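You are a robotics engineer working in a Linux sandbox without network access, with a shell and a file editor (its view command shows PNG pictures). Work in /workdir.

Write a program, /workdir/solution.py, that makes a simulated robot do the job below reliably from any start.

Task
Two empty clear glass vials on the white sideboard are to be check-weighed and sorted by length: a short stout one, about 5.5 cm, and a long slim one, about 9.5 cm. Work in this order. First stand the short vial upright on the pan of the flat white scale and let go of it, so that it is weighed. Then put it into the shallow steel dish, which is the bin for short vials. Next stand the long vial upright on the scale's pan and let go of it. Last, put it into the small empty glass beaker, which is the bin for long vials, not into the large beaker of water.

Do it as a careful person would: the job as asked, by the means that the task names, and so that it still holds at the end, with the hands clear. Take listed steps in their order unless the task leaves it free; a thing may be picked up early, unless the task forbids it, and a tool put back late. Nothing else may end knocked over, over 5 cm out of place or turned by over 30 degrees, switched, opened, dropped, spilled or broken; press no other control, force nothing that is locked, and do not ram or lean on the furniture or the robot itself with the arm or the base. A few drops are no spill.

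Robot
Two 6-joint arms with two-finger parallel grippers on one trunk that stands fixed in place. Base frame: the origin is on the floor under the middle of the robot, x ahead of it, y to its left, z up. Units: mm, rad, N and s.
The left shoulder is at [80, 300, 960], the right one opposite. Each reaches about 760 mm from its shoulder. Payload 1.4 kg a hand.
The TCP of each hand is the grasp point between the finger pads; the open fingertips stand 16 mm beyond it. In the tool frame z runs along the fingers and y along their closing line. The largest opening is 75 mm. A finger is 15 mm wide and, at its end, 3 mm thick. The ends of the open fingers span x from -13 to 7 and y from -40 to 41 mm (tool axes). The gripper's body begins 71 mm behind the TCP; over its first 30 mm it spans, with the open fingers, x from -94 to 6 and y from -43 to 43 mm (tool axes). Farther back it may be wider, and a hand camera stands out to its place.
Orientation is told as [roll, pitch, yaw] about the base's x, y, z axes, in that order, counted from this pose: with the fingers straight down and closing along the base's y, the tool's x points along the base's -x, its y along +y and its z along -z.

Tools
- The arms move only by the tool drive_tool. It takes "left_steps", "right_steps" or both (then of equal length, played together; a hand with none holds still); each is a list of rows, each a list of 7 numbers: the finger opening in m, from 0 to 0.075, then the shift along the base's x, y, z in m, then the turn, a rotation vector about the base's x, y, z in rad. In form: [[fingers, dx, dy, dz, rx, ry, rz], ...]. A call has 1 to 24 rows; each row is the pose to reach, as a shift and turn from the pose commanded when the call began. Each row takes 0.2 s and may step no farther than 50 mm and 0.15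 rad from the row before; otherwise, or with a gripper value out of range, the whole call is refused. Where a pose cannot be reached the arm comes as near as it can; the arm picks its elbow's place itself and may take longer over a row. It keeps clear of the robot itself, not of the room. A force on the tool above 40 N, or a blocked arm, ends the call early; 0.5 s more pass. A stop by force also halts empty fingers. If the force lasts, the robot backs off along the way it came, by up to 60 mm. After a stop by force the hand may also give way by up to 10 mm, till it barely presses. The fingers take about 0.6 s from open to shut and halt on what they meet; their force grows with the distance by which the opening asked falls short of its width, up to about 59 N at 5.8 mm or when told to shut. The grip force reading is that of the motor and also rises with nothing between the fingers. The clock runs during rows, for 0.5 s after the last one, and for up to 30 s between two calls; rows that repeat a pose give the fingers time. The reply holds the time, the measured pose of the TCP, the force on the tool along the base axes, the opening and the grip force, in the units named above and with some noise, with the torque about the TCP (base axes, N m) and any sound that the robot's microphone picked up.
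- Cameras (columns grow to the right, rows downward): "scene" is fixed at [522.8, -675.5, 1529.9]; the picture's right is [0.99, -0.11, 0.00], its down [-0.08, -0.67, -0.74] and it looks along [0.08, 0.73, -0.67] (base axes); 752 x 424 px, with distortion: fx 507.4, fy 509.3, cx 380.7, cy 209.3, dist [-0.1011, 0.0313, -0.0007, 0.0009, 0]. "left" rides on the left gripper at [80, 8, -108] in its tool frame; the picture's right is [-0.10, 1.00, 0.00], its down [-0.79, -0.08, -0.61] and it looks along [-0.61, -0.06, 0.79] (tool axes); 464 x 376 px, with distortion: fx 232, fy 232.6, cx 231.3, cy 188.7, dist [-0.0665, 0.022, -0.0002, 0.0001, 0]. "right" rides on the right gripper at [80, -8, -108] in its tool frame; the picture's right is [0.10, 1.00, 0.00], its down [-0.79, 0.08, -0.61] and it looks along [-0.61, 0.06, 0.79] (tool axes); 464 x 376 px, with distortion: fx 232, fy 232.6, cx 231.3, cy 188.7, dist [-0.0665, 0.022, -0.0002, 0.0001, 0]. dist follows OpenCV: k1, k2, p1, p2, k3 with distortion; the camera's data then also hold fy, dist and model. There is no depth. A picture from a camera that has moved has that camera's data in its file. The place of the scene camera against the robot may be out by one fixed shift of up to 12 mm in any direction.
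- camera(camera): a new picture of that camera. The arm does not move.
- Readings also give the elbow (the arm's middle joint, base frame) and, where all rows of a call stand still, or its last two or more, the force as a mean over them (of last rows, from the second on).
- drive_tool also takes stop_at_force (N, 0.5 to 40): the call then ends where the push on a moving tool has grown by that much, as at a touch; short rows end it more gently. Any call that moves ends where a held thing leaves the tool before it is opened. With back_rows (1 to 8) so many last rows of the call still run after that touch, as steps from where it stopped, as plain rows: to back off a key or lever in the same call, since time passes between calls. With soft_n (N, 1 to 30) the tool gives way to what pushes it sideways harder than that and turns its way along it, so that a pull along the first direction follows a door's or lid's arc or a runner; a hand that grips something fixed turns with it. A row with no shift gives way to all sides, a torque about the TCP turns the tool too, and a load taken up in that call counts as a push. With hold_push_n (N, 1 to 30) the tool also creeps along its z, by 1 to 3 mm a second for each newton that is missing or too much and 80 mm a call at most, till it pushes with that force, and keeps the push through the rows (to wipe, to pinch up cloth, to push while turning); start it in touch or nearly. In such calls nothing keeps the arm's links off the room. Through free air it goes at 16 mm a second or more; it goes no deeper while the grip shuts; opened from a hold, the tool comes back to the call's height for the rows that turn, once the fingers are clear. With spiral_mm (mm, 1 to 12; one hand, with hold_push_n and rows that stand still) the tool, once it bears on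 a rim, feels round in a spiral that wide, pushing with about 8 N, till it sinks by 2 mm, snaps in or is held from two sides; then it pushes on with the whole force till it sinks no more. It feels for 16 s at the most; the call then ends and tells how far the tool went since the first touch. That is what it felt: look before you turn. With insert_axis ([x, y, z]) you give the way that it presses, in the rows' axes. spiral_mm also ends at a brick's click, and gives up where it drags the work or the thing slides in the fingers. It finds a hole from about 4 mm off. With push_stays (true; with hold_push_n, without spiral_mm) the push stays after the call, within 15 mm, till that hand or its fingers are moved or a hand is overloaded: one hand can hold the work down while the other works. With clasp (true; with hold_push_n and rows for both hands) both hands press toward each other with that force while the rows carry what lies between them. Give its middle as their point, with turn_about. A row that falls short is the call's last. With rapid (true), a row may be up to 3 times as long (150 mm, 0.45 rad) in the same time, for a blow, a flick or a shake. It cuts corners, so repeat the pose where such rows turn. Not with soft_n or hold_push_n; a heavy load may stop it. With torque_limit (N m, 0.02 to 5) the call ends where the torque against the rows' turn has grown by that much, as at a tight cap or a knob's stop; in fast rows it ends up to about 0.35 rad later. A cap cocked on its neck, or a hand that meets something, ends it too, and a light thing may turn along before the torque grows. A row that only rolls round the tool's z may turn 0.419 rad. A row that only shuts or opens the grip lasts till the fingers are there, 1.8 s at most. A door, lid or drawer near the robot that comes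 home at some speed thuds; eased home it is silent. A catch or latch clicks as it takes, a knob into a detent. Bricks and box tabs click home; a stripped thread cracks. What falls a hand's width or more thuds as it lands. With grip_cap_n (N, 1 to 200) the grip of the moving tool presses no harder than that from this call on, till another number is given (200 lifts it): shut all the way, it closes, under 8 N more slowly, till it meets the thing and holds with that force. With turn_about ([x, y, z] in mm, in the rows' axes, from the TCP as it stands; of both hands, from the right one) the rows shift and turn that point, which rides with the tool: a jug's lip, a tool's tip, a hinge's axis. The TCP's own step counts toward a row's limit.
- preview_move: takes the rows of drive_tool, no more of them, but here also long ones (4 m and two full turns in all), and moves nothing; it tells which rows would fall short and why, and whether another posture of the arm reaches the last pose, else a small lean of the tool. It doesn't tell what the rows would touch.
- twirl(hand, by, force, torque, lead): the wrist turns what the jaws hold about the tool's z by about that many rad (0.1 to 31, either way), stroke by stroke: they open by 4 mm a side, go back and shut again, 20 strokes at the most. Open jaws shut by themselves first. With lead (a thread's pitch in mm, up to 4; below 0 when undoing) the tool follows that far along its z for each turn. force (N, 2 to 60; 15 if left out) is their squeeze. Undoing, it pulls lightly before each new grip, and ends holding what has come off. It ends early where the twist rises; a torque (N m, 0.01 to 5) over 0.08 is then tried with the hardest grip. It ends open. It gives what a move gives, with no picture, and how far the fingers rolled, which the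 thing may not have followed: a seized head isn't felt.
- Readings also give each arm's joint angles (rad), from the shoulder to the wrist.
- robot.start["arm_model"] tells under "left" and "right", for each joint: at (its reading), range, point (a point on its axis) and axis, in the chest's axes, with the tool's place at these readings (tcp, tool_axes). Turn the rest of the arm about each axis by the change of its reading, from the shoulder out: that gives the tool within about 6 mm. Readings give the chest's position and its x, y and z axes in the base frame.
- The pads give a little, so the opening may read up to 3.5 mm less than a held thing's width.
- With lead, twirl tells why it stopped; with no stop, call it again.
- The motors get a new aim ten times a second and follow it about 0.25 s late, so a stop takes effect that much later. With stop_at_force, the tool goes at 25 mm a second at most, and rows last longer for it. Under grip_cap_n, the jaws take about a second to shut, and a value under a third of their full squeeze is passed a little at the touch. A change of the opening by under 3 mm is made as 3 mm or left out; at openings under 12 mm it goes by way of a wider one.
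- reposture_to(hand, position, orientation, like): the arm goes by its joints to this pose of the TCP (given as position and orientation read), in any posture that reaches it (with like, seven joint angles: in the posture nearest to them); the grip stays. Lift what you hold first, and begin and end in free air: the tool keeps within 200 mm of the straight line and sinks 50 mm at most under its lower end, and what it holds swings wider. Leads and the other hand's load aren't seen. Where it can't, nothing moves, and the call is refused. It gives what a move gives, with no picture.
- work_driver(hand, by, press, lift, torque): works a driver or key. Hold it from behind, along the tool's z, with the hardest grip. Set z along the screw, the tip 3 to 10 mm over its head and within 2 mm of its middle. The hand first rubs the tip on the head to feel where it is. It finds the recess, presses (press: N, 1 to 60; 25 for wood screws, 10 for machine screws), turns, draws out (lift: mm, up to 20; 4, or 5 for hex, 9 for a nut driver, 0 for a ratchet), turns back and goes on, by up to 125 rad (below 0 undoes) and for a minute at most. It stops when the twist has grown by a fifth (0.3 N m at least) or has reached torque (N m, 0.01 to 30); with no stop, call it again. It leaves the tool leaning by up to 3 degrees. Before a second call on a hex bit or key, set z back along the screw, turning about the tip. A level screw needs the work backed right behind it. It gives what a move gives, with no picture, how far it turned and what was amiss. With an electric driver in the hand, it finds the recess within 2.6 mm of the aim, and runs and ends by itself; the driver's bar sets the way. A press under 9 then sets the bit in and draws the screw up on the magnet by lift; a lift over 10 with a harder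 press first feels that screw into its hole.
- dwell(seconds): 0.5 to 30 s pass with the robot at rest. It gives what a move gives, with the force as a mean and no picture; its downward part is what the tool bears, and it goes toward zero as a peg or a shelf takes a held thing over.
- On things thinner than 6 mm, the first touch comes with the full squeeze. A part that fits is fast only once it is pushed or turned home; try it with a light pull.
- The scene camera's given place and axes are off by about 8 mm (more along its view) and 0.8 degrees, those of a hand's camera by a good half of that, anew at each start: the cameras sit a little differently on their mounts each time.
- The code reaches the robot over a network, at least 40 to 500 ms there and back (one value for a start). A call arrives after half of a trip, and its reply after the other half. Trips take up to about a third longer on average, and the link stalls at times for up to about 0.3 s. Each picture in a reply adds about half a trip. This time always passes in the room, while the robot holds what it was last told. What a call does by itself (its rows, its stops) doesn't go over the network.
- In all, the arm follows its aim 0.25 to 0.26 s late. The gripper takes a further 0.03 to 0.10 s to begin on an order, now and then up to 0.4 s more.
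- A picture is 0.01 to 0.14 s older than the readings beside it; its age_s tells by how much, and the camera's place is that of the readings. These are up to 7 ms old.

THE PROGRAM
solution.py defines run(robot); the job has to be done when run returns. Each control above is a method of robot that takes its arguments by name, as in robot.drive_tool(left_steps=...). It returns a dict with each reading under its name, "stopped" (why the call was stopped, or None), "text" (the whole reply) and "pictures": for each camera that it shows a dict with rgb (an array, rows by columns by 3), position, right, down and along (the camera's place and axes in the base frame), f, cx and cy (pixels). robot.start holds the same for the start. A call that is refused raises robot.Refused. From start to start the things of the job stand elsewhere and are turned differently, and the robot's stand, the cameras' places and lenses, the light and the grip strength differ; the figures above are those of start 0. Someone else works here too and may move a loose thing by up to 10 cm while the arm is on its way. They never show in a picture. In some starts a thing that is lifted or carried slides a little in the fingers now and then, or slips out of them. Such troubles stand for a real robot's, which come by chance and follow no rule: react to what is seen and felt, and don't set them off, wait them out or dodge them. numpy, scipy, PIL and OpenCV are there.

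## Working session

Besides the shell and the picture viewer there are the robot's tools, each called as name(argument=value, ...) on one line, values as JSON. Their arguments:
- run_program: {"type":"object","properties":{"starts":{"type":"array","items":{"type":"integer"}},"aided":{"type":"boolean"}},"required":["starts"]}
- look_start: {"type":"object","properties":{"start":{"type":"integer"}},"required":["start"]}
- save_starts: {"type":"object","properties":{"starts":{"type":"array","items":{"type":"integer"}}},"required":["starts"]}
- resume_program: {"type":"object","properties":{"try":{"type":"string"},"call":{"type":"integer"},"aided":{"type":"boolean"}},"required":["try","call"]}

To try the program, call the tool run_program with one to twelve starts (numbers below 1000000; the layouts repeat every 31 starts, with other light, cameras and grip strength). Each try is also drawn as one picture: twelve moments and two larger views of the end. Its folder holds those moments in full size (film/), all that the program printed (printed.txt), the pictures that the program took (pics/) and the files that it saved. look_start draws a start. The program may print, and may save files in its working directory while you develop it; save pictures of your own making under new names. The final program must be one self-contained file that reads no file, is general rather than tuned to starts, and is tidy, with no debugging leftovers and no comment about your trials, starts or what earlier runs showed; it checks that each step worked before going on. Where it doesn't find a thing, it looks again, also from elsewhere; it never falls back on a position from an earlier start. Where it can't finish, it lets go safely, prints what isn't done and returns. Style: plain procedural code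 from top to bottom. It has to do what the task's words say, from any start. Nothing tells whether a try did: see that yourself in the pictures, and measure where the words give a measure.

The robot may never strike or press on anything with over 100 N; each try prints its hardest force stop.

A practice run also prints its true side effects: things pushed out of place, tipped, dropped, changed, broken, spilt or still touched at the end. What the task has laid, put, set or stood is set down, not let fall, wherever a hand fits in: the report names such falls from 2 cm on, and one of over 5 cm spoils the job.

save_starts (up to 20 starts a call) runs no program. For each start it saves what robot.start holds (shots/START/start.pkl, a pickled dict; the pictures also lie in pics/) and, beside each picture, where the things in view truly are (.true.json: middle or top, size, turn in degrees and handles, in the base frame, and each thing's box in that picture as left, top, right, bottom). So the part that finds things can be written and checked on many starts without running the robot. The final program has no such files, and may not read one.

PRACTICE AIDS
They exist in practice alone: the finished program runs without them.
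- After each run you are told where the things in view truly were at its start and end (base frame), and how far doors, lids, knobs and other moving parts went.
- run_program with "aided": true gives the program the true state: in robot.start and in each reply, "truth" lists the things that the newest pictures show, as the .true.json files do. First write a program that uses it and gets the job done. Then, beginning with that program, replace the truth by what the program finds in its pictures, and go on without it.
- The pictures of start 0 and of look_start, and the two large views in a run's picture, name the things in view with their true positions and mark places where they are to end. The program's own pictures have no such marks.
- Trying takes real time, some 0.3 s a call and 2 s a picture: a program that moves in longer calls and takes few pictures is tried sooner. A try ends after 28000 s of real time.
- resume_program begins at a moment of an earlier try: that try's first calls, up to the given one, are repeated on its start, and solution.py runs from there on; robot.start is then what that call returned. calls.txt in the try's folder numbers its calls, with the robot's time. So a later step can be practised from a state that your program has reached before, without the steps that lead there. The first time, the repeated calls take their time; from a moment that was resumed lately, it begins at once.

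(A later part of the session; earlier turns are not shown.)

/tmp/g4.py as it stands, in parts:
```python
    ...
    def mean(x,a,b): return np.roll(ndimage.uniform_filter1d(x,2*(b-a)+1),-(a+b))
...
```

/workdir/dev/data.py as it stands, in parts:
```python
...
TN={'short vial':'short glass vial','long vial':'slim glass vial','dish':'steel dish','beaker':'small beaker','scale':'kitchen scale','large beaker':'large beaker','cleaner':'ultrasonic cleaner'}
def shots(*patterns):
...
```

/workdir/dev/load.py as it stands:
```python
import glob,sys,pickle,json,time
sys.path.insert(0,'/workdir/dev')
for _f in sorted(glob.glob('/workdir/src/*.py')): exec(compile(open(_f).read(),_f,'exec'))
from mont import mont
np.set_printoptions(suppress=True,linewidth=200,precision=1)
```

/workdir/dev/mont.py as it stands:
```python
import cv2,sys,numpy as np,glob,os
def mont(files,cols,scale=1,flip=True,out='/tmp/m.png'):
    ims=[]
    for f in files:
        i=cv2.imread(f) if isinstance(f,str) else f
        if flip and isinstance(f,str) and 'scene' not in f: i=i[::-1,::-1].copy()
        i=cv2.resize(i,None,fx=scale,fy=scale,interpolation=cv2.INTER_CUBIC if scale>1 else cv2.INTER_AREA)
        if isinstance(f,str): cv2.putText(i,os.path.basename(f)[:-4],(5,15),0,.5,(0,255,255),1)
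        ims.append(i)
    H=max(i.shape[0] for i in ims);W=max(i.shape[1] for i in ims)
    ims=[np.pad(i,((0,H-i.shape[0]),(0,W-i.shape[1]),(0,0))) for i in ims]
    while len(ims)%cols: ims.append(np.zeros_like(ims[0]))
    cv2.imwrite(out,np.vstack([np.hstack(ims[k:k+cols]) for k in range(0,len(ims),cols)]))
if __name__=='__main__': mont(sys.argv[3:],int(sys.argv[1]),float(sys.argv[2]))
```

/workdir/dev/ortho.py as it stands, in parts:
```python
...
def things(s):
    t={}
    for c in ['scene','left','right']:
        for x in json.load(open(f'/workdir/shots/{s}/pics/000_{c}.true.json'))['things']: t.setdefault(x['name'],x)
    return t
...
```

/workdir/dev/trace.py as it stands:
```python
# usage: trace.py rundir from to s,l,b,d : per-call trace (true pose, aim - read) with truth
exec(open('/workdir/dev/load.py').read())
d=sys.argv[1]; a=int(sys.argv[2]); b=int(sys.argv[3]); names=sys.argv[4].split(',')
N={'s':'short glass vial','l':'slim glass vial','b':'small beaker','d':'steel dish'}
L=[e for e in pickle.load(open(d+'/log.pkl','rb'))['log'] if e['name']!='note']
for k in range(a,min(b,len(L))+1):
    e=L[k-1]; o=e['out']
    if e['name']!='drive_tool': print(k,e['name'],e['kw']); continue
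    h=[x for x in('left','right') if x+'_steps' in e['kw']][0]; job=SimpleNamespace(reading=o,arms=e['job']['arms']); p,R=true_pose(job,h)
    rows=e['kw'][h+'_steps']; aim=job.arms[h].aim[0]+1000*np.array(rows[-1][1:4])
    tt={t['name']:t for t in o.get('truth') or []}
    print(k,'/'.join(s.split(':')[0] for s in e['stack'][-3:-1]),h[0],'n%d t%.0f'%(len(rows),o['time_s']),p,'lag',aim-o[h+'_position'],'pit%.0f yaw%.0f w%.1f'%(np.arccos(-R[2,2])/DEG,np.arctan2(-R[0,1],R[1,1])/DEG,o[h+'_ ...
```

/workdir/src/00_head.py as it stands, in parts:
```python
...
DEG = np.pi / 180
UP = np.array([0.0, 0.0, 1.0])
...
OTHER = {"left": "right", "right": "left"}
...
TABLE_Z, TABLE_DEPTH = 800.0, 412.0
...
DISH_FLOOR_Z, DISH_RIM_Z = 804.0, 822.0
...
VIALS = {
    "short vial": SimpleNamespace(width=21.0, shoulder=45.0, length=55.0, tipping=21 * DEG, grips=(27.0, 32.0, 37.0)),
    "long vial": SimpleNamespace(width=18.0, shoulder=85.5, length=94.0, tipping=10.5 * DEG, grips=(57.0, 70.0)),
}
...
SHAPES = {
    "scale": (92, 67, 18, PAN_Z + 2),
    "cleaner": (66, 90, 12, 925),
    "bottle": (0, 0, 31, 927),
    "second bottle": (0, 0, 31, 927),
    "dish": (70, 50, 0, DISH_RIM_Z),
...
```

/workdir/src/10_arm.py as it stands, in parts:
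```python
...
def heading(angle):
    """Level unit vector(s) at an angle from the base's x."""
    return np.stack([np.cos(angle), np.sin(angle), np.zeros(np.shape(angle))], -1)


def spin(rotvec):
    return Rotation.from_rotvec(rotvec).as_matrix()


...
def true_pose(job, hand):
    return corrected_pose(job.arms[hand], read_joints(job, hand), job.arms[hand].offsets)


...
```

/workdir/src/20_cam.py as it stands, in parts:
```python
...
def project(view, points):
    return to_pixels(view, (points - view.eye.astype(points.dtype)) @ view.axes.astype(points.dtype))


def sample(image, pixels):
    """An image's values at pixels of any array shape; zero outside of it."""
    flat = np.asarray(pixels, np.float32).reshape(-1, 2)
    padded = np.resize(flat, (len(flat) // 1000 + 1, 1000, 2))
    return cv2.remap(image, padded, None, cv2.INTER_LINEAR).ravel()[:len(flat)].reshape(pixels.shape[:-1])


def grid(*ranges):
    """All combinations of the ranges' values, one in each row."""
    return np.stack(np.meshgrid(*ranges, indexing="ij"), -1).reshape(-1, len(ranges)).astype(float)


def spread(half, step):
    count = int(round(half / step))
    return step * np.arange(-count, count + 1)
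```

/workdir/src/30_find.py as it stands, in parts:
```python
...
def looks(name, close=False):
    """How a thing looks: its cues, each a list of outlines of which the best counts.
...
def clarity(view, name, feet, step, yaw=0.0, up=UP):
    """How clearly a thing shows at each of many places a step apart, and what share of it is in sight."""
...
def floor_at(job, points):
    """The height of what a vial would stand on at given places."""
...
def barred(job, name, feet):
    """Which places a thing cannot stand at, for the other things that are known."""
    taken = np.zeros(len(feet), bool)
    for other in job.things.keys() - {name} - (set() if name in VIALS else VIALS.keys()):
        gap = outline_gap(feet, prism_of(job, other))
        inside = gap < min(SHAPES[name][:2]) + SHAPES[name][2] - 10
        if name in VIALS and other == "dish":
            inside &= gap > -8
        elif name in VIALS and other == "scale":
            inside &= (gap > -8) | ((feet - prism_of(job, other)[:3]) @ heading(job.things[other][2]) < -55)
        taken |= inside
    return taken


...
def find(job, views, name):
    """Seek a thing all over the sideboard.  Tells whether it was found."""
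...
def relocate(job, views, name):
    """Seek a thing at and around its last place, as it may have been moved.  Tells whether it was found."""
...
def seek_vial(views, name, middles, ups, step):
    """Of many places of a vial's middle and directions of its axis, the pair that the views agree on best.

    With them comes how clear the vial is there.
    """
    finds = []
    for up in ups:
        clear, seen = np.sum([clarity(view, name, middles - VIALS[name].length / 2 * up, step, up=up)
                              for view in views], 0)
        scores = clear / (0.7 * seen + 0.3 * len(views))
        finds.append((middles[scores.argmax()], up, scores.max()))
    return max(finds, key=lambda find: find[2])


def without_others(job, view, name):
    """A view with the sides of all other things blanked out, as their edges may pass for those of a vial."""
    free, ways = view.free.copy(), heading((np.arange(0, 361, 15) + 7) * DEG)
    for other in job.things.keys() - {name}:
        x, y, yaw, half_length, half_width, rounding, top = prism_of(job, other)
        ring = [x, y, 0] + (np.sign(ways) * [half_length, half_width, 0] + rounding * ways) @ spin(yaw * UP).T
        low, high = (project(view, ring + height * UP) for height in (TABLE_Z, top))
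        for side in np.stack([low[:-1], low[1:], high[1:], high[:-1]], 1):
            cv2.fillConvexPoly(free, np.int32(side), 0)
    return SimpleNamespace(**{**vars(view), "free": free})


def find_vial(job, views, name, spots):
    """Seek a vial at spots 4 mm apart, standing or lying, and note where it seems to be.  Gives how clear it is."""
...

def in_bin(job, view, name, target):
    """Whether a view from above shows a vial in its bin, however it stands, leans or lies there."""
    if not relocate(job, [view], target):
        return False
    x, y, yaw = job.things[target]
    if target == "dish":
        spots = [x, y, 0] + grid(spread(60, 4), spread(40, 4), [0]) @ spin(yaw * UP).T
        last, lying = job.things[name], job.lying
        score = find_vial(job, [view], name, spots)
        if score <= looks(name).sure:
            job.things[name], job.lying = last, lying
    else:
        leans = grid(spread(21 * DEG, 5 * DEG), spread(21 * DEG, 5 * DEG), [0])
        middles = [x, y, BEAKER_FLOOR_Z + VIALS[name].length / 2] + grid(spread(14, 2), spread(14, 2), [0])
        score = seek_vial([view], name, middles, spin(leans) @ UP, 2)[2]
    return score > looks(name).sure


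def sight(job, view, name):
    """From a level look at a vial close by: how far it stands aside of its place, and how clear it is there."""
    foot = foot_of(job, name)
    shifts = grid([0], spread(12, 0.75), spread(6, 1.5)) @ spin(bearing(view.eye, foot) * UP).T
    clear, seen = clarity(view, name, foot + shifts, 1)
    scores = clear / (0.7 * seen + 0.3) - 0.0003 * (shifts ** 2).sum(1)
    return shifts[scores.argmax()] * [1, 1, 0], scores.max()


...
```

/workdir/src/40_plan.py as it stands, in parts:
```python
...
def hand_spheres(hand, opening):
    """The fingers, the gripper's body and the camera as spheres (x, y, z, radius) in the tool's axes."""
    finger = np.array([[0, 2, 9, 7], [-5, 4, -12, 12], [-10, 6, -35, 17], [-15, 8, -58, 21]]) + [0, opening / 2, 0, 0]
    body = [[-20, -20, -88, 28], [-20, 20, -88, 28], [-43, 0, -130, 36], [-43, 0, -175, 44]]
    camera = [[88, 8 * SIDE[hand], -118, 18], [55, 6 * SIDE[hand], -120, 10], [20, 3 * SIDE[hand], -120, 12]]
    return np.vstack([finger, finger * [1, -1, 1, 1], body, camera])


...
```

View /tmp/m.png

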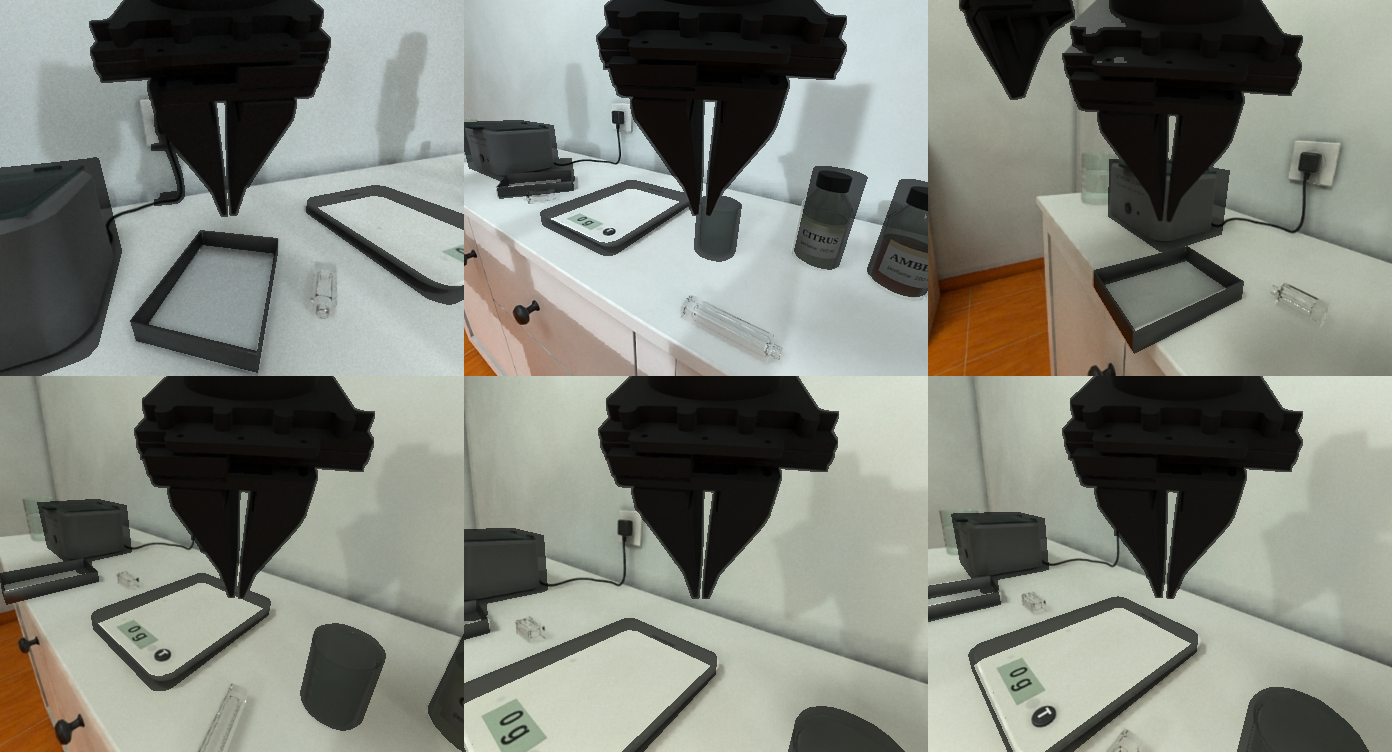

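```bash
cd /workdir && python3 - <<'E'
p='src/30_find.py'; s=open(p).read()
s=s.replace('''    """A view with the sides of all other things blanked out, as their edges may pass for those of a vial."""
    free, ways = view.free.copy(), heading((np.arange(0, 361, 15) + 7) * DEG)
''','''    """A view with the sides of all other things blanked out, as their edges may pass for those of a vial."""
    free, ways = np.ones_like(view.free), heading((np.arange(0, 361, 15) + 7) * DEG)
''')
s=s.replace('''"free": free})


def find_vial''','''"free": view.free * cv2.erode(free, np.ones((7, 7)))})


def find_vial''')
s=s.replace('''    taken = np.zeros(len(feet), bool)
    for other in job.things.keys() - {name} - (set()''','''    taken = (feet[:, 0] < job.front) | (feet[:, 0] > job.front + TABLE_DEPTH)
    for other in job.things.keys() - {name} - (set()''')
open(p,'w').write(s)
E
PYTHONPATH=dev python3 /tmp/c.py | awk '$6>15 || $7<0.26'
cat > /tmp/d.py <<'E'
exec(open('/workdir/dev/data.py').read())
R={}
for s in shots('012_*','011_*','013_*'):
    if s.fns[-1]!='look_down_on' or s.held: continue
    t,name='dish','short vial'
    if not any(e['fn']=='relocate' and e['args'][-1]==t for e in s.notes): continue
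    v=s.view(); 
    if not relocate(s.job,[v],t): continue
    c=s.job.things[t]; inside=np.linalg.norm((s.true(name)-s.true(t))[:2])<45
    spots=[c[0], c[1], 0] + grid(spread(60, 4), spread(40, 4), [0]) @ spin(c[2] * UP).T
    r=seek_vial([v],name,np.r_[c[:2],831.5]+grid(spread(46,2),spread(30,2),[0])@spin(c[2]*UP).T,[UP],2)
    sc=find_vial(s.job,[v],name,spots)
    R.setdefault(inside,[]).append((round(sc,2),'L' if s.job.lying else 'u',round(r[2],2)))
for k,x in R.items(): print(k,' '.join('%.2f%s/%.2f'%y for y in sorted(x)))
E
python3 /tmp/d.py
```

```text
False 0.11L/0.09 0.11u/0.06 0.12L/0.09 0.12L/0.10 0.12L/0.11 0.12L/0.11 0.13L/0.06 0.13L/0.11 0.13u/0.08 0.14L/0.06 0.14L/0.07 0.14L/0.07 0.14L/0.08 0.14L/0.09 0.16L/0.03 0.16L/0.08 0.16L/0.10 0.17L/0.06 0.17L/0.07 0.19L/0.05 0.19L/0.08 0.20L/0.08 0.20L/0.10 0.21L/0.04 0.21L/0.10 0.21L/0.11 0.24L/0.05 0.24L/0.08
True 0.26u/0.24 0.29L/0.30 0.29u/0.21 0.32u/0.28 0.32u/0.34 0.32u/0.38 0.33u/0.30 0.33u/0.30 0.35u/0.37 0.36L/0.30 0.36L/0.36 0.36u/0.29 0.37L/0.24 0.37u/0.34 0.37u/0.38 0.39L/0.34 0.41L/0.34 0.42L/0.38 0.42u/0.31 0.44L/0.34 0.48L/0.45 0.52u/0.36Traceback (most recent call last):
  File "/tmp/c.py", line 1, in <module>
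    exec(open('/workdir/dev/data.py').read())
    ~~~~^^^^^^^^^^^^^^^^^^^^^^^^^^^^^^^^^^^^^
  File "<string>", line 2, in <module>
  File "<string>", line 3, in <module>
  File "/workdir/src/00_head.py", line 10, in <module>
    import cv2
ModuleNotFoundError: No module named 'cv2'
```

```bash
cd /workdir && python3 - <<'E'
p='src/30_find.py'; s=open(p).read()
a=s.index('def in_bin('); b=s.index('def sight(')
s=s[:a]+'''def in_bin(job, view, name, target):
    """Whether a view from above shows a vial standing in the dish, or standing or leaning in the beaker."""
    if not relocate(job, [view], target):
        return False
    x, y, yaw = job.things[target]
    half_length, half_width, lean = (50, 32, 0) if target == "dish" else (14, 14, 21 * DEG)
    middles = grid(spread(half_length, 2), spread(half_width, 2), [VIALS[name].length / 2]) @ spin(yaw * UP).T
    ups = spin(grid(spread(lean, 5 * DEG), spread(lean, 5 * DEG), [0])) @ UP
    return seek_vial([view], name, middles + [x, y, floor_at(job, job.things[target])], ups, 2)[2] > looks(name).sure


'''+s[b:]
open(p,'w').write(s)
p='src/50_job.py'; s=open(p).read()
s=s.replace('''            return False
        if job.lying:
            if not stand_up''','''            return False
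        if target == "dish" and floor_at(job, job.things[name]) == DISH_FLOOR_Z:
            return True
        if job.lying:
            if not stand_up''')
open(p,'w').write(s)
E
cat > /tmp/c.py <<'E'
exec(open('/workdir/dev/data.py').read())
prev=None; ims=[]
for s in shots('013_start*'):
    n=[x for x in s.notes if x['fn']=='find_vial']
    if n and 'examine' in s.fns:
        name=[a for a in n[0]['args'] if isinstance(a,str) and 'vial' in a][0]
        views=[prev.view(),s.view()]
        last=s.job.things[name]*[1,1,0]; G=last + grid(spread(120, 4), spread(120, 4), [0]); sc=find_vial(s.job,views,name,G.copy())
        p=s.job.things[name]; ly=s.job.lying
        out='%s %d %s %s err %4.0f %.2f from last %.0f'%(s.run,s.k,name[:5],'lying' if ly else 'up   ',np.linalg.norm((p-s.true(name))[:2]),sc,np.linalg.norm((last-s.true(name))[:2]))
        for nm in VIALS:
            job=copy.deepcopy(s.job); t=s.true(name); job.things.pop(nm,0); job.things.pop(name,0); job.lying=set()
            job.things['bottle2']=np.r_[t[:2],0]; SHAPES['bottle2']=(0,0,55,900 if s.T[TN[name]]['centre'][2]>835 else 840)
            for o in VIALS:
                if o!=name: job.things['x']=s.true(o); SHAPES['x']=(0,0,35,900)
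            out+='  false %s %.2f%s'%(nm[:5],find_vial(job,views,nm,G.copy()),'L' if job.lying else 'u')+str(job.things[nm][:2].round())
        print(out)
    prev=s
E
python3 /tmp/c.py
```

```text
013_44 43 short lying err  157 0.30 from last 22  false short 0.10L[654. 113.]  false long  0.07u[517.   7.]
013_44 121 long  up    err    1 0.42 from last 8  false short 0.02u[ 549. -446.]  false long  0.06u[ 620. -433.]
013_44 143 long  lying err    3 0.29 from last 40  false short 0.15L[ 665. -200.]  false long  0.16L[ 555. -155.]
013_44 166 long  lying err    2 0.32 from last 25  false short 0.09L[ 501. -387.]  false long  0.10L[ 534. -389.]
013_44 170 long  lying err    2 0.35 from last 141  false short 0.04L[ 519. -389.]  false long  0.10L[ 481. -381.]
013_44 174 long  lying err    4 0.36 from last 2  false short 0.09L[ 502. -389.]  false long  0.06L[ 501. -274.]
013_44 191 long  lying err    4 0.33 from last 4  false short 0.06L[ 497. -389.]  false long  0.10L[ 532. -392.]
013_44 206 long  lying err    1 0.32 from last 4  false short 0.08L[ 498. -389.]  false long  0.09L[ 538. -363.]
013_44 237 long  up    err    6 0.35 from last 6  false short 0.05u[ 693. -155.]  false long  0.09u[739.  14.]
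013_44 286 long  lying err    5 0.23 from last 45  false short 0.10L[ 742. -112.]  false long  0.12L[ 737. -117.]
013_44 310 long  lying err    1 0.35 from last 6  false short 0.05L[ 505. -412.]  false long  0.10L[ 538. -517.]
013_44 326 long  lying err    1 0.32 from last 1  false short 0.05u[ 618. -393.]  false long  0.07u[ 615. -392.]
013_44 342 long  lying err    3 0.29 from last 3  false short 0.04u[ 619. -391.]  false long  0.07L[ 536. -515.]
013_44 358 long  lying err    0 0.32 from last 10  false short 0.05u[ 622. -392.]  false long  0.09L[ 544. -521.]
013_44 390 long  up    err    6 0.35 from last 6  false short 0.06L[ 716. -136.]  false long  0.07u[676. -12.]
013_51 43 short lying err    3 0.32 from last 71  false short 0.09L[477. 151.]  false long  0.14L[629. 147.]
013_51 47 short lying err    2 0.27 from last 5  false short 0.06L[607.  24.]  false long  0.17L[584. 170.]
013_51 73 short lying err    4 0.31 from last 6  false short 0.08u[518. -57.]  false long  0.19L[526. 127.]
013_51 106 short up    err    7 0.39 from last 4  false short 0.07u[ 684. -160.]  false long  0.10u[651.   3.]
013_51 181 long  up    err    2 0.47 from last 9  false short 0.01u[ 547. -441.]  false long  0.04u[ 578. -439.]
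013_51 202 long  lying err    9 0.22 from last 47  false short 0.14L[ 661. -155.]  false long  0.18L[ 694. -154.]
013_51 206 long  lying err  176 0.15 from last 162  false short 0.09L[ 692. -158.]  false long  0.15L[ 689. -157.]
013_51 225 long  lying err    2 0.29 from last 5  false short 0.10u[ 518. -160.]  false long  0.19L[ 530. -149.]
013_51 250 long  lying err    3 0.36 from last 7  false short 0.07L[ 498. -396.]  false long  0.08L[ 528. -404.]
013_51 280 long  up    err    3 0.36 from last 5  false short 0.06L[ 742. -132.]  false long  0.10u[681.  -0.]
013_51 330 long  lying err   27 0.16 from last 104  false short 0.16L[ 705. -158.]  false long  0.16L[ 685. -158.]
```

```bash
cd /workdir && cat > /tmp/e.py <<'E'
exec(open('/workdir/dev/data.py').read())
from mont import mont
prev=None; ims=[]
for s in shots('013_start*'):
    if (s.run,s.k) in(('013_44',43),('013_51',330),('013_51',202)):
        name='short vial' if s.k==43 else 'long vial'
        views=[prev.view(),s.view()]
        last=s.job.things[name]*[1,1,0]; G=last + grid(spread(120, 4), spread(120, 4), [0]); sc=find_vial(s.job,views,name,G.copy())
        p=s.job.things[name]; print(p,sc,s.true(name),s.job.things['long vial'],s.true('long vial'))
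        for v in views:
            v=without_others(s.job,v,name); im=(v.picture['rgb'][...,::-1]*(0.7+0.7*v.free[...,None])).clip(0,255).astype(np.uint8)
            L=VIALS[name].length/2; e=project(v,np.r_[p[:2],floor_at(s.job,p)+10]+np.outer([-L,L],heading(p[2]))).astype(int)
            for q in e: cv2.circle(im,tuple(q),3,(0,0,255),1)
            ims.append(im[::-1,::-1])
    prev=s
mont(ims,3,1.0)
E
python3 /tmp/e.py
```

```text
[ 511.2 -130.7    2.3] 0.29645282 [591.   5.  -2.] [ 501.1 -104.     0. ] [ 497.  -105.     1.6]
[ 536.  -223.5    0.3] 0.22018604 [ 527.  -225.    -0.9] [ 536.  -223.5    0.3] [ 527.  -225.    -0.9]
[ 549.7 -168.3   -0.4] 0.15900508 [ 541.  -194.    -0.9] [ 549.7 -168.3   -0.4] [ 541.  -194.    -0.9]
```

View /tmp/m.png

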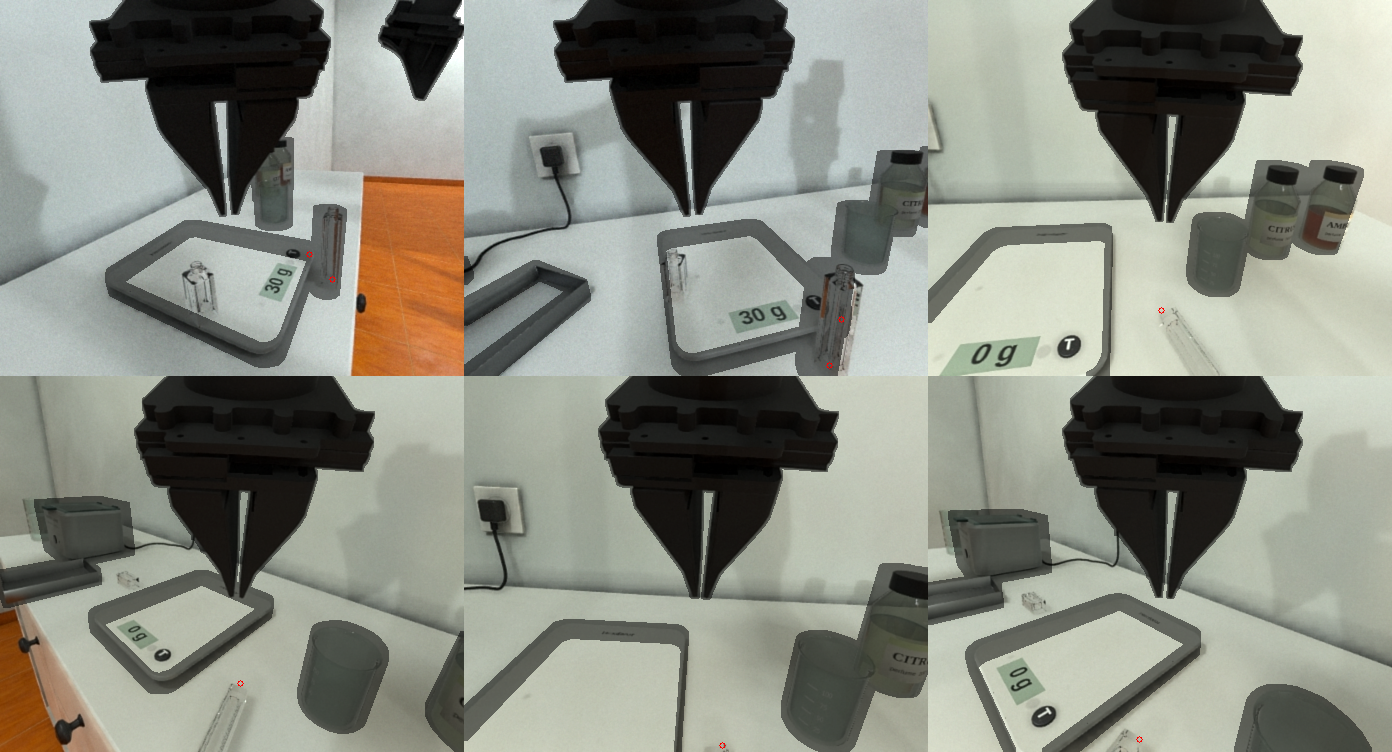

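```bash
cd /workdir && python3 - <<'E'
p='src/30_find.py'; s=open(p).read()
a=s.index('    finds = []\n    for up in ups:'); b=s.index('    return max(finds, key=lambda find: find[2])')
s=s[:a]+'''    finds = []
    for up in ups:
        axis = middles + np.array([-0.5, -0.3, 0, 0.3])[:, None, None] * VIALS[name].length * up
        clear, seen = np.sum([clarity(view, name, axis[0], step, up=up)
                              * np.minimum(1.5 * sample(view.free, project(view, axis[1:])).mean(0), 1)
                              for view in views], 0)
        scores = clear / (0.7 * seen + 0.3 * len(views))
        finds.append((middles[scores.argmax()], up, scores.max()))
'''+s[b:]
s=s.replace("(np.sign(ways) * [half_length, half_width, 0] + rounding * ways) @","(np.sign(ways) * [half_length, half_width, 0] + (rounding + 3) * ways) @")
open(p,'w').write(s)
E
python3 /tmp/c.py | cut -c1-120 | sed 's/false //g; s/from last/d/'; python3 dev/trace.py 013_start44 175 184 l; python3 dev/trace.py 013_start44 193 199 l;  python3 dev/trace.py 013_start44 207 216 l
```

```text
013_44 43 short up    err    3 0.26 d 22  short 0.05L[475. -69.]  long  0.05u[515.   2.]
013_44 121 long  up    err    1 0.42 d 8  short 0.02u[ 549. -446.]  long  0.07u[ 623. -433.]
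013_44 143 long  lying err    3 0.29 d 40  short 0.09u[ 525. -154.]  long  0.14L[ 543. -158.]
013_44 166 long  lying err    2 0.32 d 25  short 0.09L[ 468. -273.]  long  0.07L[ 521. -386.]
013_44 170 long  lying err    2 0.35 d 141  short 0.05L[ 473. -388.]  long  0.05L[ 470. -380.]
013_44 174 long  lying err    4 0.36 d 2  short 0.09L[ 469. -275.]  long  0.08L[ 499. -269.]
013_44 191 long  lying err    4 0.33 d 4  short 0.09L[ 467. -276.]  long  0.05u[ 621. -433.]
013_44 206 long  lying err    1 0.32 d 4  short 0.07L[ 469. -275.]  long  0.05u[ 624. -433.]
013_44 237 long  up    err    6 0.35 d 6  short 0.02u[ 695. -167.]  long  0.04u[741.  12.]
013_44 286 long  lying err    5 0.23 d 45  short 0.02u[601.  24.]  long  0.09L[570. -35.]
013_44 310 long  lying err    1 0.35 d 6  short 0.05L[ 473. -391.]  long  0.07L[ 496. -392.]
013_44 326 long  lying err    1 0.32 d 1  short 0.05L[ 473. -387.]  long  0.08L[ 505. -394.]
013_44 342 long  lying err    3 0.29 d 3  short 0.05L[ 473. -389.]  long  0.09L[ 502. -395.]
013_44 358 long  lying err    0 0.32 d 10  short 0.04L[ 476. -391.]  long  0.07L[ 520. -397.]
013_44 390 long  up    err    6 0.36 d 6  short 0.05u[770.  39.]  long  0.04u[ 687. -139.]
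013_51 43 short lying err    2 0.32 d 71  short 0.02u[638.  27.]  long  0.09u[640. 149.]
013_51 47 short lying err    1 0.28 d 5  short 0.11u[474. 113.]  long  0.13u[629. 160.]
013_51 73 short lying err    4 0.31 d 6  short 0.07u[517. -57.]  long  0.12u[480.  15.]
013_51 106 short up    err    8 0.40 d 4  short 0.04u[ 677. -163.]  long  0.11L[575. -43.]
013_51 181 long  up    err    2 0.46 d 9  short 0.01u[ 552. -452.]  long  0.01u[ 504. -428.]
013_51 202 long  lying err    9 0.22 d 47  short 0.08u[ 521. -152.]  long  0.10L[ 577. -140.]
013_51 206 long  up    err  232 0.08 d 162  short 0.05L[ 736. -157.]  long  0.08u[671. -43.]
013_51 225 long  lying err    2 0.29 d 5  short 0.09u[ 520. -158.]  long  0.11L[ 574. -146.]
013_51 250 long  lying err    3 0.36 d 7  short 0.06L[ 492. -396.]  long  0.09L[ 528. -389.]
013_51 280 long  up    err    3 0.37 d 5  short 0.05L[ 675. -147.]  long  0.07L[ 668. -135.]
013_51 330 long  up    err  193 0.07 d 104  short 0.08L[ 717. -160.]  long  0.07u[673. -53.]Traceback (most recent call last):
  File "/workdir/dev/trace.py", line 5, in <module>
    L=[e for e in pickle.load(open(d+'/log.pkl','rb'))['log'] if e['name']!='note']
                              ~~~~^^^^^^^^^^^^^^^^^^^
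FileNotFoundError: [Errno 2] No such file or directory: '013_start44/log.pkl'
Traceback (most recent call last):
  File "/workdir/dev/trace.py", line 5, in <module>
    L=[e for e in pickle.load(open(d+'/log.pkl','rb'))['log'] if e['name']!='note']
                              ~~~~^^^^^^^^^^^^^^^^^^^
FileNotFoundError: [Errno 2] No such file or directory: '013_start44/log.pkl'
Traceback (most recent call last):
  File "/workdir/dev/trace.py", line 5, in <module>
    L=[e for e in pickle.load(open(d+'/log.pkl','rb'))['log'] if e['name']!='note']
                              ~~~~^^^^^^^^^^^^^^^^^^^
FileNotFoundError: [Errno 2] No such file or directory: '013_start44/log.pkl'
```

```bash
cd /workdir; python3 dev/trace.py runs/013_start44 175 183 l | cut -c1-220; python3 dev/trace.py runs/013_start44 193 198 l | cut -c1-220;  python3 dev/trace.py runs/013_start44 207 216 l | cut -c1-220; cat src/10_arm.py | sed -n 95,184p
```

```text
175 travel/move r n24 t384 [ 497.8 -334.   852.2] lag [-0.4 -0.4 -3.7] pit46 yaw-89 w60.0 l[500, -329, 809] f800 t90 
176 travel/move r n2 t385 [ 497.4 -333.7  850.8] lag [ 0.3 -0.8 -3. ] pit46 yaw-90 w60.0 l[500, -329, 809] f800 t90 
177 feel_down/move r n6 t387 [ 499.3 -334.4  826.1] lag [ -0.5  -0.6 -11.4] pit46 yaw-90 w60.0 l[500, -329, 809] f800 t90 
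178 feel_down/nudge r n3 t389 [ 499.4 -334.4  826.2] lag [ -0.6  -0.6 -14.5] pit46 yaw-90 w60.0 l[500, -329, 809] f800 t90 
179 feel_down/nudge r n3 t390 [ 499.9 -334.2  826.3] lag [ -1.1  -0.8 -17.6] pit46 yaw-90 w59.8 l[500, -329, 809] f800 t90 
180 feel_down/nudge r n3 t391 [ 500.2 -334.4  826.4] lag [ -1.3  -0.6 -20.7] pit46 yaw-90 w59.8 l[500, -329, 809] f800 t90 
181 feel_down/nudge r n3 t392 [ 500.5 -334.4  826.5] lag [ -1.6  -0.7 -23.7] pit47 yaw-90 w59.8 l[500, -329, 809] f800 t90 
182 close_on/set_fingers r n3 t397 [ 499.5 -335.   830.5] lag [ -0.2  -0.3 -27.6] pit48 yaw-91 w0.0 l[500, -329, 809] f800 t90 
183 back_off/set_fingers r n2 t398 [ 509.  -335.8  831. ] lag [-10.1   0.6 -28.5] pit47 yaw-91 w29.8 l[500, -329, 809] f800 t90 
193 feel_down/move r n7 t426 [ 500.3 -314.7  828.7] lag [ -2.   -0.8 -14.3] pit46 yaw90 w60.2 l[500, -329, 809] f800 t90 
194 feel_down/nudge r n3 t427 [ 500.5 -314.7  828.8] lag [ -2.2  -0.8 -17.4] pit46 yaw90 w60.2 l[500, -329, 809] f800 t90 
195 feel_down/nudge r n3 t428 [ 501.  -314.8  828.5] lag [ -2.7  -0.7 -20.2] pit46 yaw90 w60.2 l[500, -329, 809] f800 t90 
196 feel_down/nudge r n3 t430 [ 501.1 -314.8  828.8] lag [ -2.7  -0.7 -23.5] pit47 yaw90 w60.2 l[500, -329, 809] f800 t90 
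197 feel_down/nudge r n3 t431 [ 501.5 -315.3  828.8] lag [ -3.1  -0.2 -26.5] pit47 yaw90 w60.2 l[500, -329, 809] f800 t90 
198 close_on/set_fingers r n3 t434 [ 502.7 -315.2  831.3] lag [ -4.1  -0.4 -29. ] pit48 yaw91 w16.4 l[504, -329, 809] f800 t90 
207 travel/move r n24 t460 [ 501.8 -337.9  853.1] lag [-0.7 -0.5 -2.5] pit42 yaw-85 w60.2 l[501, -329, 809] f800 t90 
208 travel/move r n1 t461 [ 501.8 -337.9  853.1] lag [-0.7 -0.5 -2.5] pit42 yaw-85 w60.2 l[501, -329, 809] f800 t90 
209 feel_down/move r n7 t464 [ 499.1 -337.   821.6] lag [-0.3 -0.7 -7.6] pit42 yaw-85 w60.2 l[501, -329, 809] f800 t90 
210 feel_down/nudge r n3 t465 [ 499.1 -337.   821.4] lag [ -0.3  -0.7 -10.4] pit42 yaw-85 w60.2 l[501, -329, 809] f800 t90 
211 feel_down/nudge r n3 t466 [ 499.2 -337.1  821.1] lag [ -0.4  -0.6 -13.2] pit42 yaw-85 w60.2 l[501, -329, 809] f800 t90 
212 feel_down/nudge r n3 t468 [ 499.6 -337.1  820.7] lag [ -0.8  -0.6 -15.8] pit42 yaw-85 w60.2 l[501, -329, 809] f800 t90 
213 close_on/set_fingers r n3 t471 [ 497.7 -337.1  821.1] lag [  1.2  -0.6 -16.1] pit43 yaw-86 w17.2 l[496, -329, 809] f800 t90 
214 camera {'camera': 'right'}
215 close_on/move r n6 t473 [ 499.  -338.   848.2] lag [ 2.4 -0.8  8.9] pit42 yaw-86 w17.2 l[498, -330, 834] f824 t90 
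216 travel/move r n24 t479 [ 611.8 -107.8  906.3] lag [ 1.9  1.3 -6.9] pit39 yaw10 w17.2 l[624, -107, 896] f848 t13 
        count = int(max(np.linalg.norm(end - start) / step, np.linalg.norm(turn) / min(0.1, step / 200))) + 1
        for share in np.arange(1, count + 1) / count:
            positions.append(start + share * (end - start))
            turned.append(spin(share * turn) @ start_axes)
    return np.array(positions), np.array(turned)


def play(job, hand, aims, **options):
    """Send poses to the arm as rows, and keep track of its aim.  Tells whether all of them were played."""
    arm = job.arms[hand]
    for first in range(0, len(aims), 24):
        batch = aims[first:first + 24]
        rows = [[arm.opening / 1000, *((position - arm.aim[0]) / 1000).tolist(),
                 *turn_between(arm.aim[1], axes).tolist()] for position, axes in batch]
        job.reading = job.robot.drive_tool(**{hand + "_steps": rows}, **options)
        short = re.search(r"out of reach.*?\(row (\d+).*?short by ([\d.]+) mm", job.reading["text"])
        if job.reading["stopped"]:
            arm.aim, arm.way = read_pose(job, hand), np.zeros(6)
        elif short and float(short[2]) < 1:
            arm.aim = batch[int(short[1]) - 1][0], read_pose(job, hand)[1]
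        elif "out of reach" in job.reading["text"]:
            joints = read_joints(job, hand)
            arm.aim = tool_pose(hand, joints + friction_lag(joints, arm.way))
        else:
            arm.aim = batch[-1]
            continue
        return False
    return True


def friction_lag(joints, way):
    """How far friction keeps the joints behind their aim, for their ways of turning from -1 to 1."""
    band = np.array([0.12, 0.45 + 0.6 * np.sin(max(joints[1], 0)), 0.45, 0.35, 0.3, 0.3])
    return (band * way - [0, 0.1, 0.12, 0.05, 0, 0]) * DEG


def paced(path, step):
    """A path of joint angles, split up so that no joint turns fast and the arm comes to rest gently."""
    rows = [path[0]]
    for start, end in zip(path, path[1:]):
        count = int(abs(end - start).max() / (step * DEG / 5)) + 1
        rows += list(np.linspace(start, end, count + 1)[1:])
    return rows[1:-1] + [rows[-2] + share * (rows[-1] - rows[-2]) for share in (0.55, 0.85, 1)]


def move(job, hand, poses, step=30.0):
    """Take the tool through true poses, leading each joint by what its friction holds it back."""
    arm = job.arms[hand]
    joints = read_joints(job, hand)
    surplus = joint_angles(hand, *arm.aim)[0] - joints - friction_lag(joints, arm.way)
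    aims, last = [], arm.aim
    path = solve(job, hand, *between([true_pose(job, hand)] + poses, step))[0]
    for wanted in paced([joints, *path], step):
        way = np.clip(arm.way + (wanted - joints) / (0.3 * DEG), -1, 1)
        surplus *= np.exp(-np.linalg.norm(wanted - joints) / (12 * DEG) - 1.5 * abs(way - arm.way).max())
        joints, arm.way = wanted, way
        aim = tool_pose(hand, joints + friction_lag(joints, way) + surplus)
        if np.linalg.norm(aim[0] - last[0]) > 48 or np.linalg.norm(turn_between(last[1], aim[1])) > 0.14:
            aims += zip(*between([last, aim], 30))
        else:
            aims.append(aim)
        last = aim
    return play(job, hand, aims + [last])


def nudge(job, hand, shift):
    """Shift the arm's aim a little, without a lead for friction."""
    position, axes = job.arms[hand].aim
    return play(job, hand, [(position + share * np.clip(shift, -9, 9), axes) for share in (0.6, 1, 1)])


def settle(job, hand, position):
    """Nudge the tool sideways and down onto a place that it has come near.  Gives the shift that remains.

    Friction makes small moves along the arm or upward erratic, so these are left out.
    """
    across = heading(bearing(arm_foot(hand), position) + np.pi / 2)
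    for _ in range(3):
        error = position - true_pose(job, hand)[0]
        if abs(error @ across) < 2 and error[2] > -3:
            break
        nudge(job, hand, (error @ across) * across + min(error[2], 0) * UP)
    return position - true_pose(job, hand)[0]


def set_fingers(job, hand, opening, rows=2, **options):
    """Change the opening with the arm at rest.  Gives the width that the fingers reach."""
    job.arms[hand].opening = float(opening)
    play(job, hand, [job.arms[hand].aim] * rows, **options)
    return job.reading[hand + "_grip_width"]
```

```bash
cd /workdir && cat > /tmp/e.py <<'E'
exec(open('/workdir/dev/data.py').read())
from mont import mont
ims=[]
for s in shots('013_start44','012_start4[0-3]'):
    if s.fns[-1]=='set_down' and len(ims)<6:
        v=s.view(); h=OTHER[s.hand]; p,a=true_pose(s.job,h); im=cv2.resize((v.picture['rgb'][...,::-1]*1.7).clip(0,255).astype(np.uint8),None,fx=2,fy=2)
        for sp in hand_spheres(h,20):
            c=p+a@sp[:3]; q=project(v,c)*2; r=sp[3]*2*232/((c-v.eye)@v.axes[:,2]); cv2.circle(im,tuple(q.astype(int)),int(r),(0,0,255),1)
        ims.append(im[::-1,::-1].copy())
mont(ims[:1]+ims[3:6],2,0.8)
E
python3 /tmp/e.py; ls runs/013_start44 runs/013_start44/film | head -30
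```

```text
runs/013_start44:
calls.txt
film
film.png
log.pkl
pics
printed.txt
solution.py

runs/013_start44/film:
00_0s.png
01_49s.png
02_75s.png
03_115s.png
04_145s.png
05_207s.png
06_267s.png
07_376s.png
08_471s.png
09_649s.png
10_765s.png
11_886s.png
```

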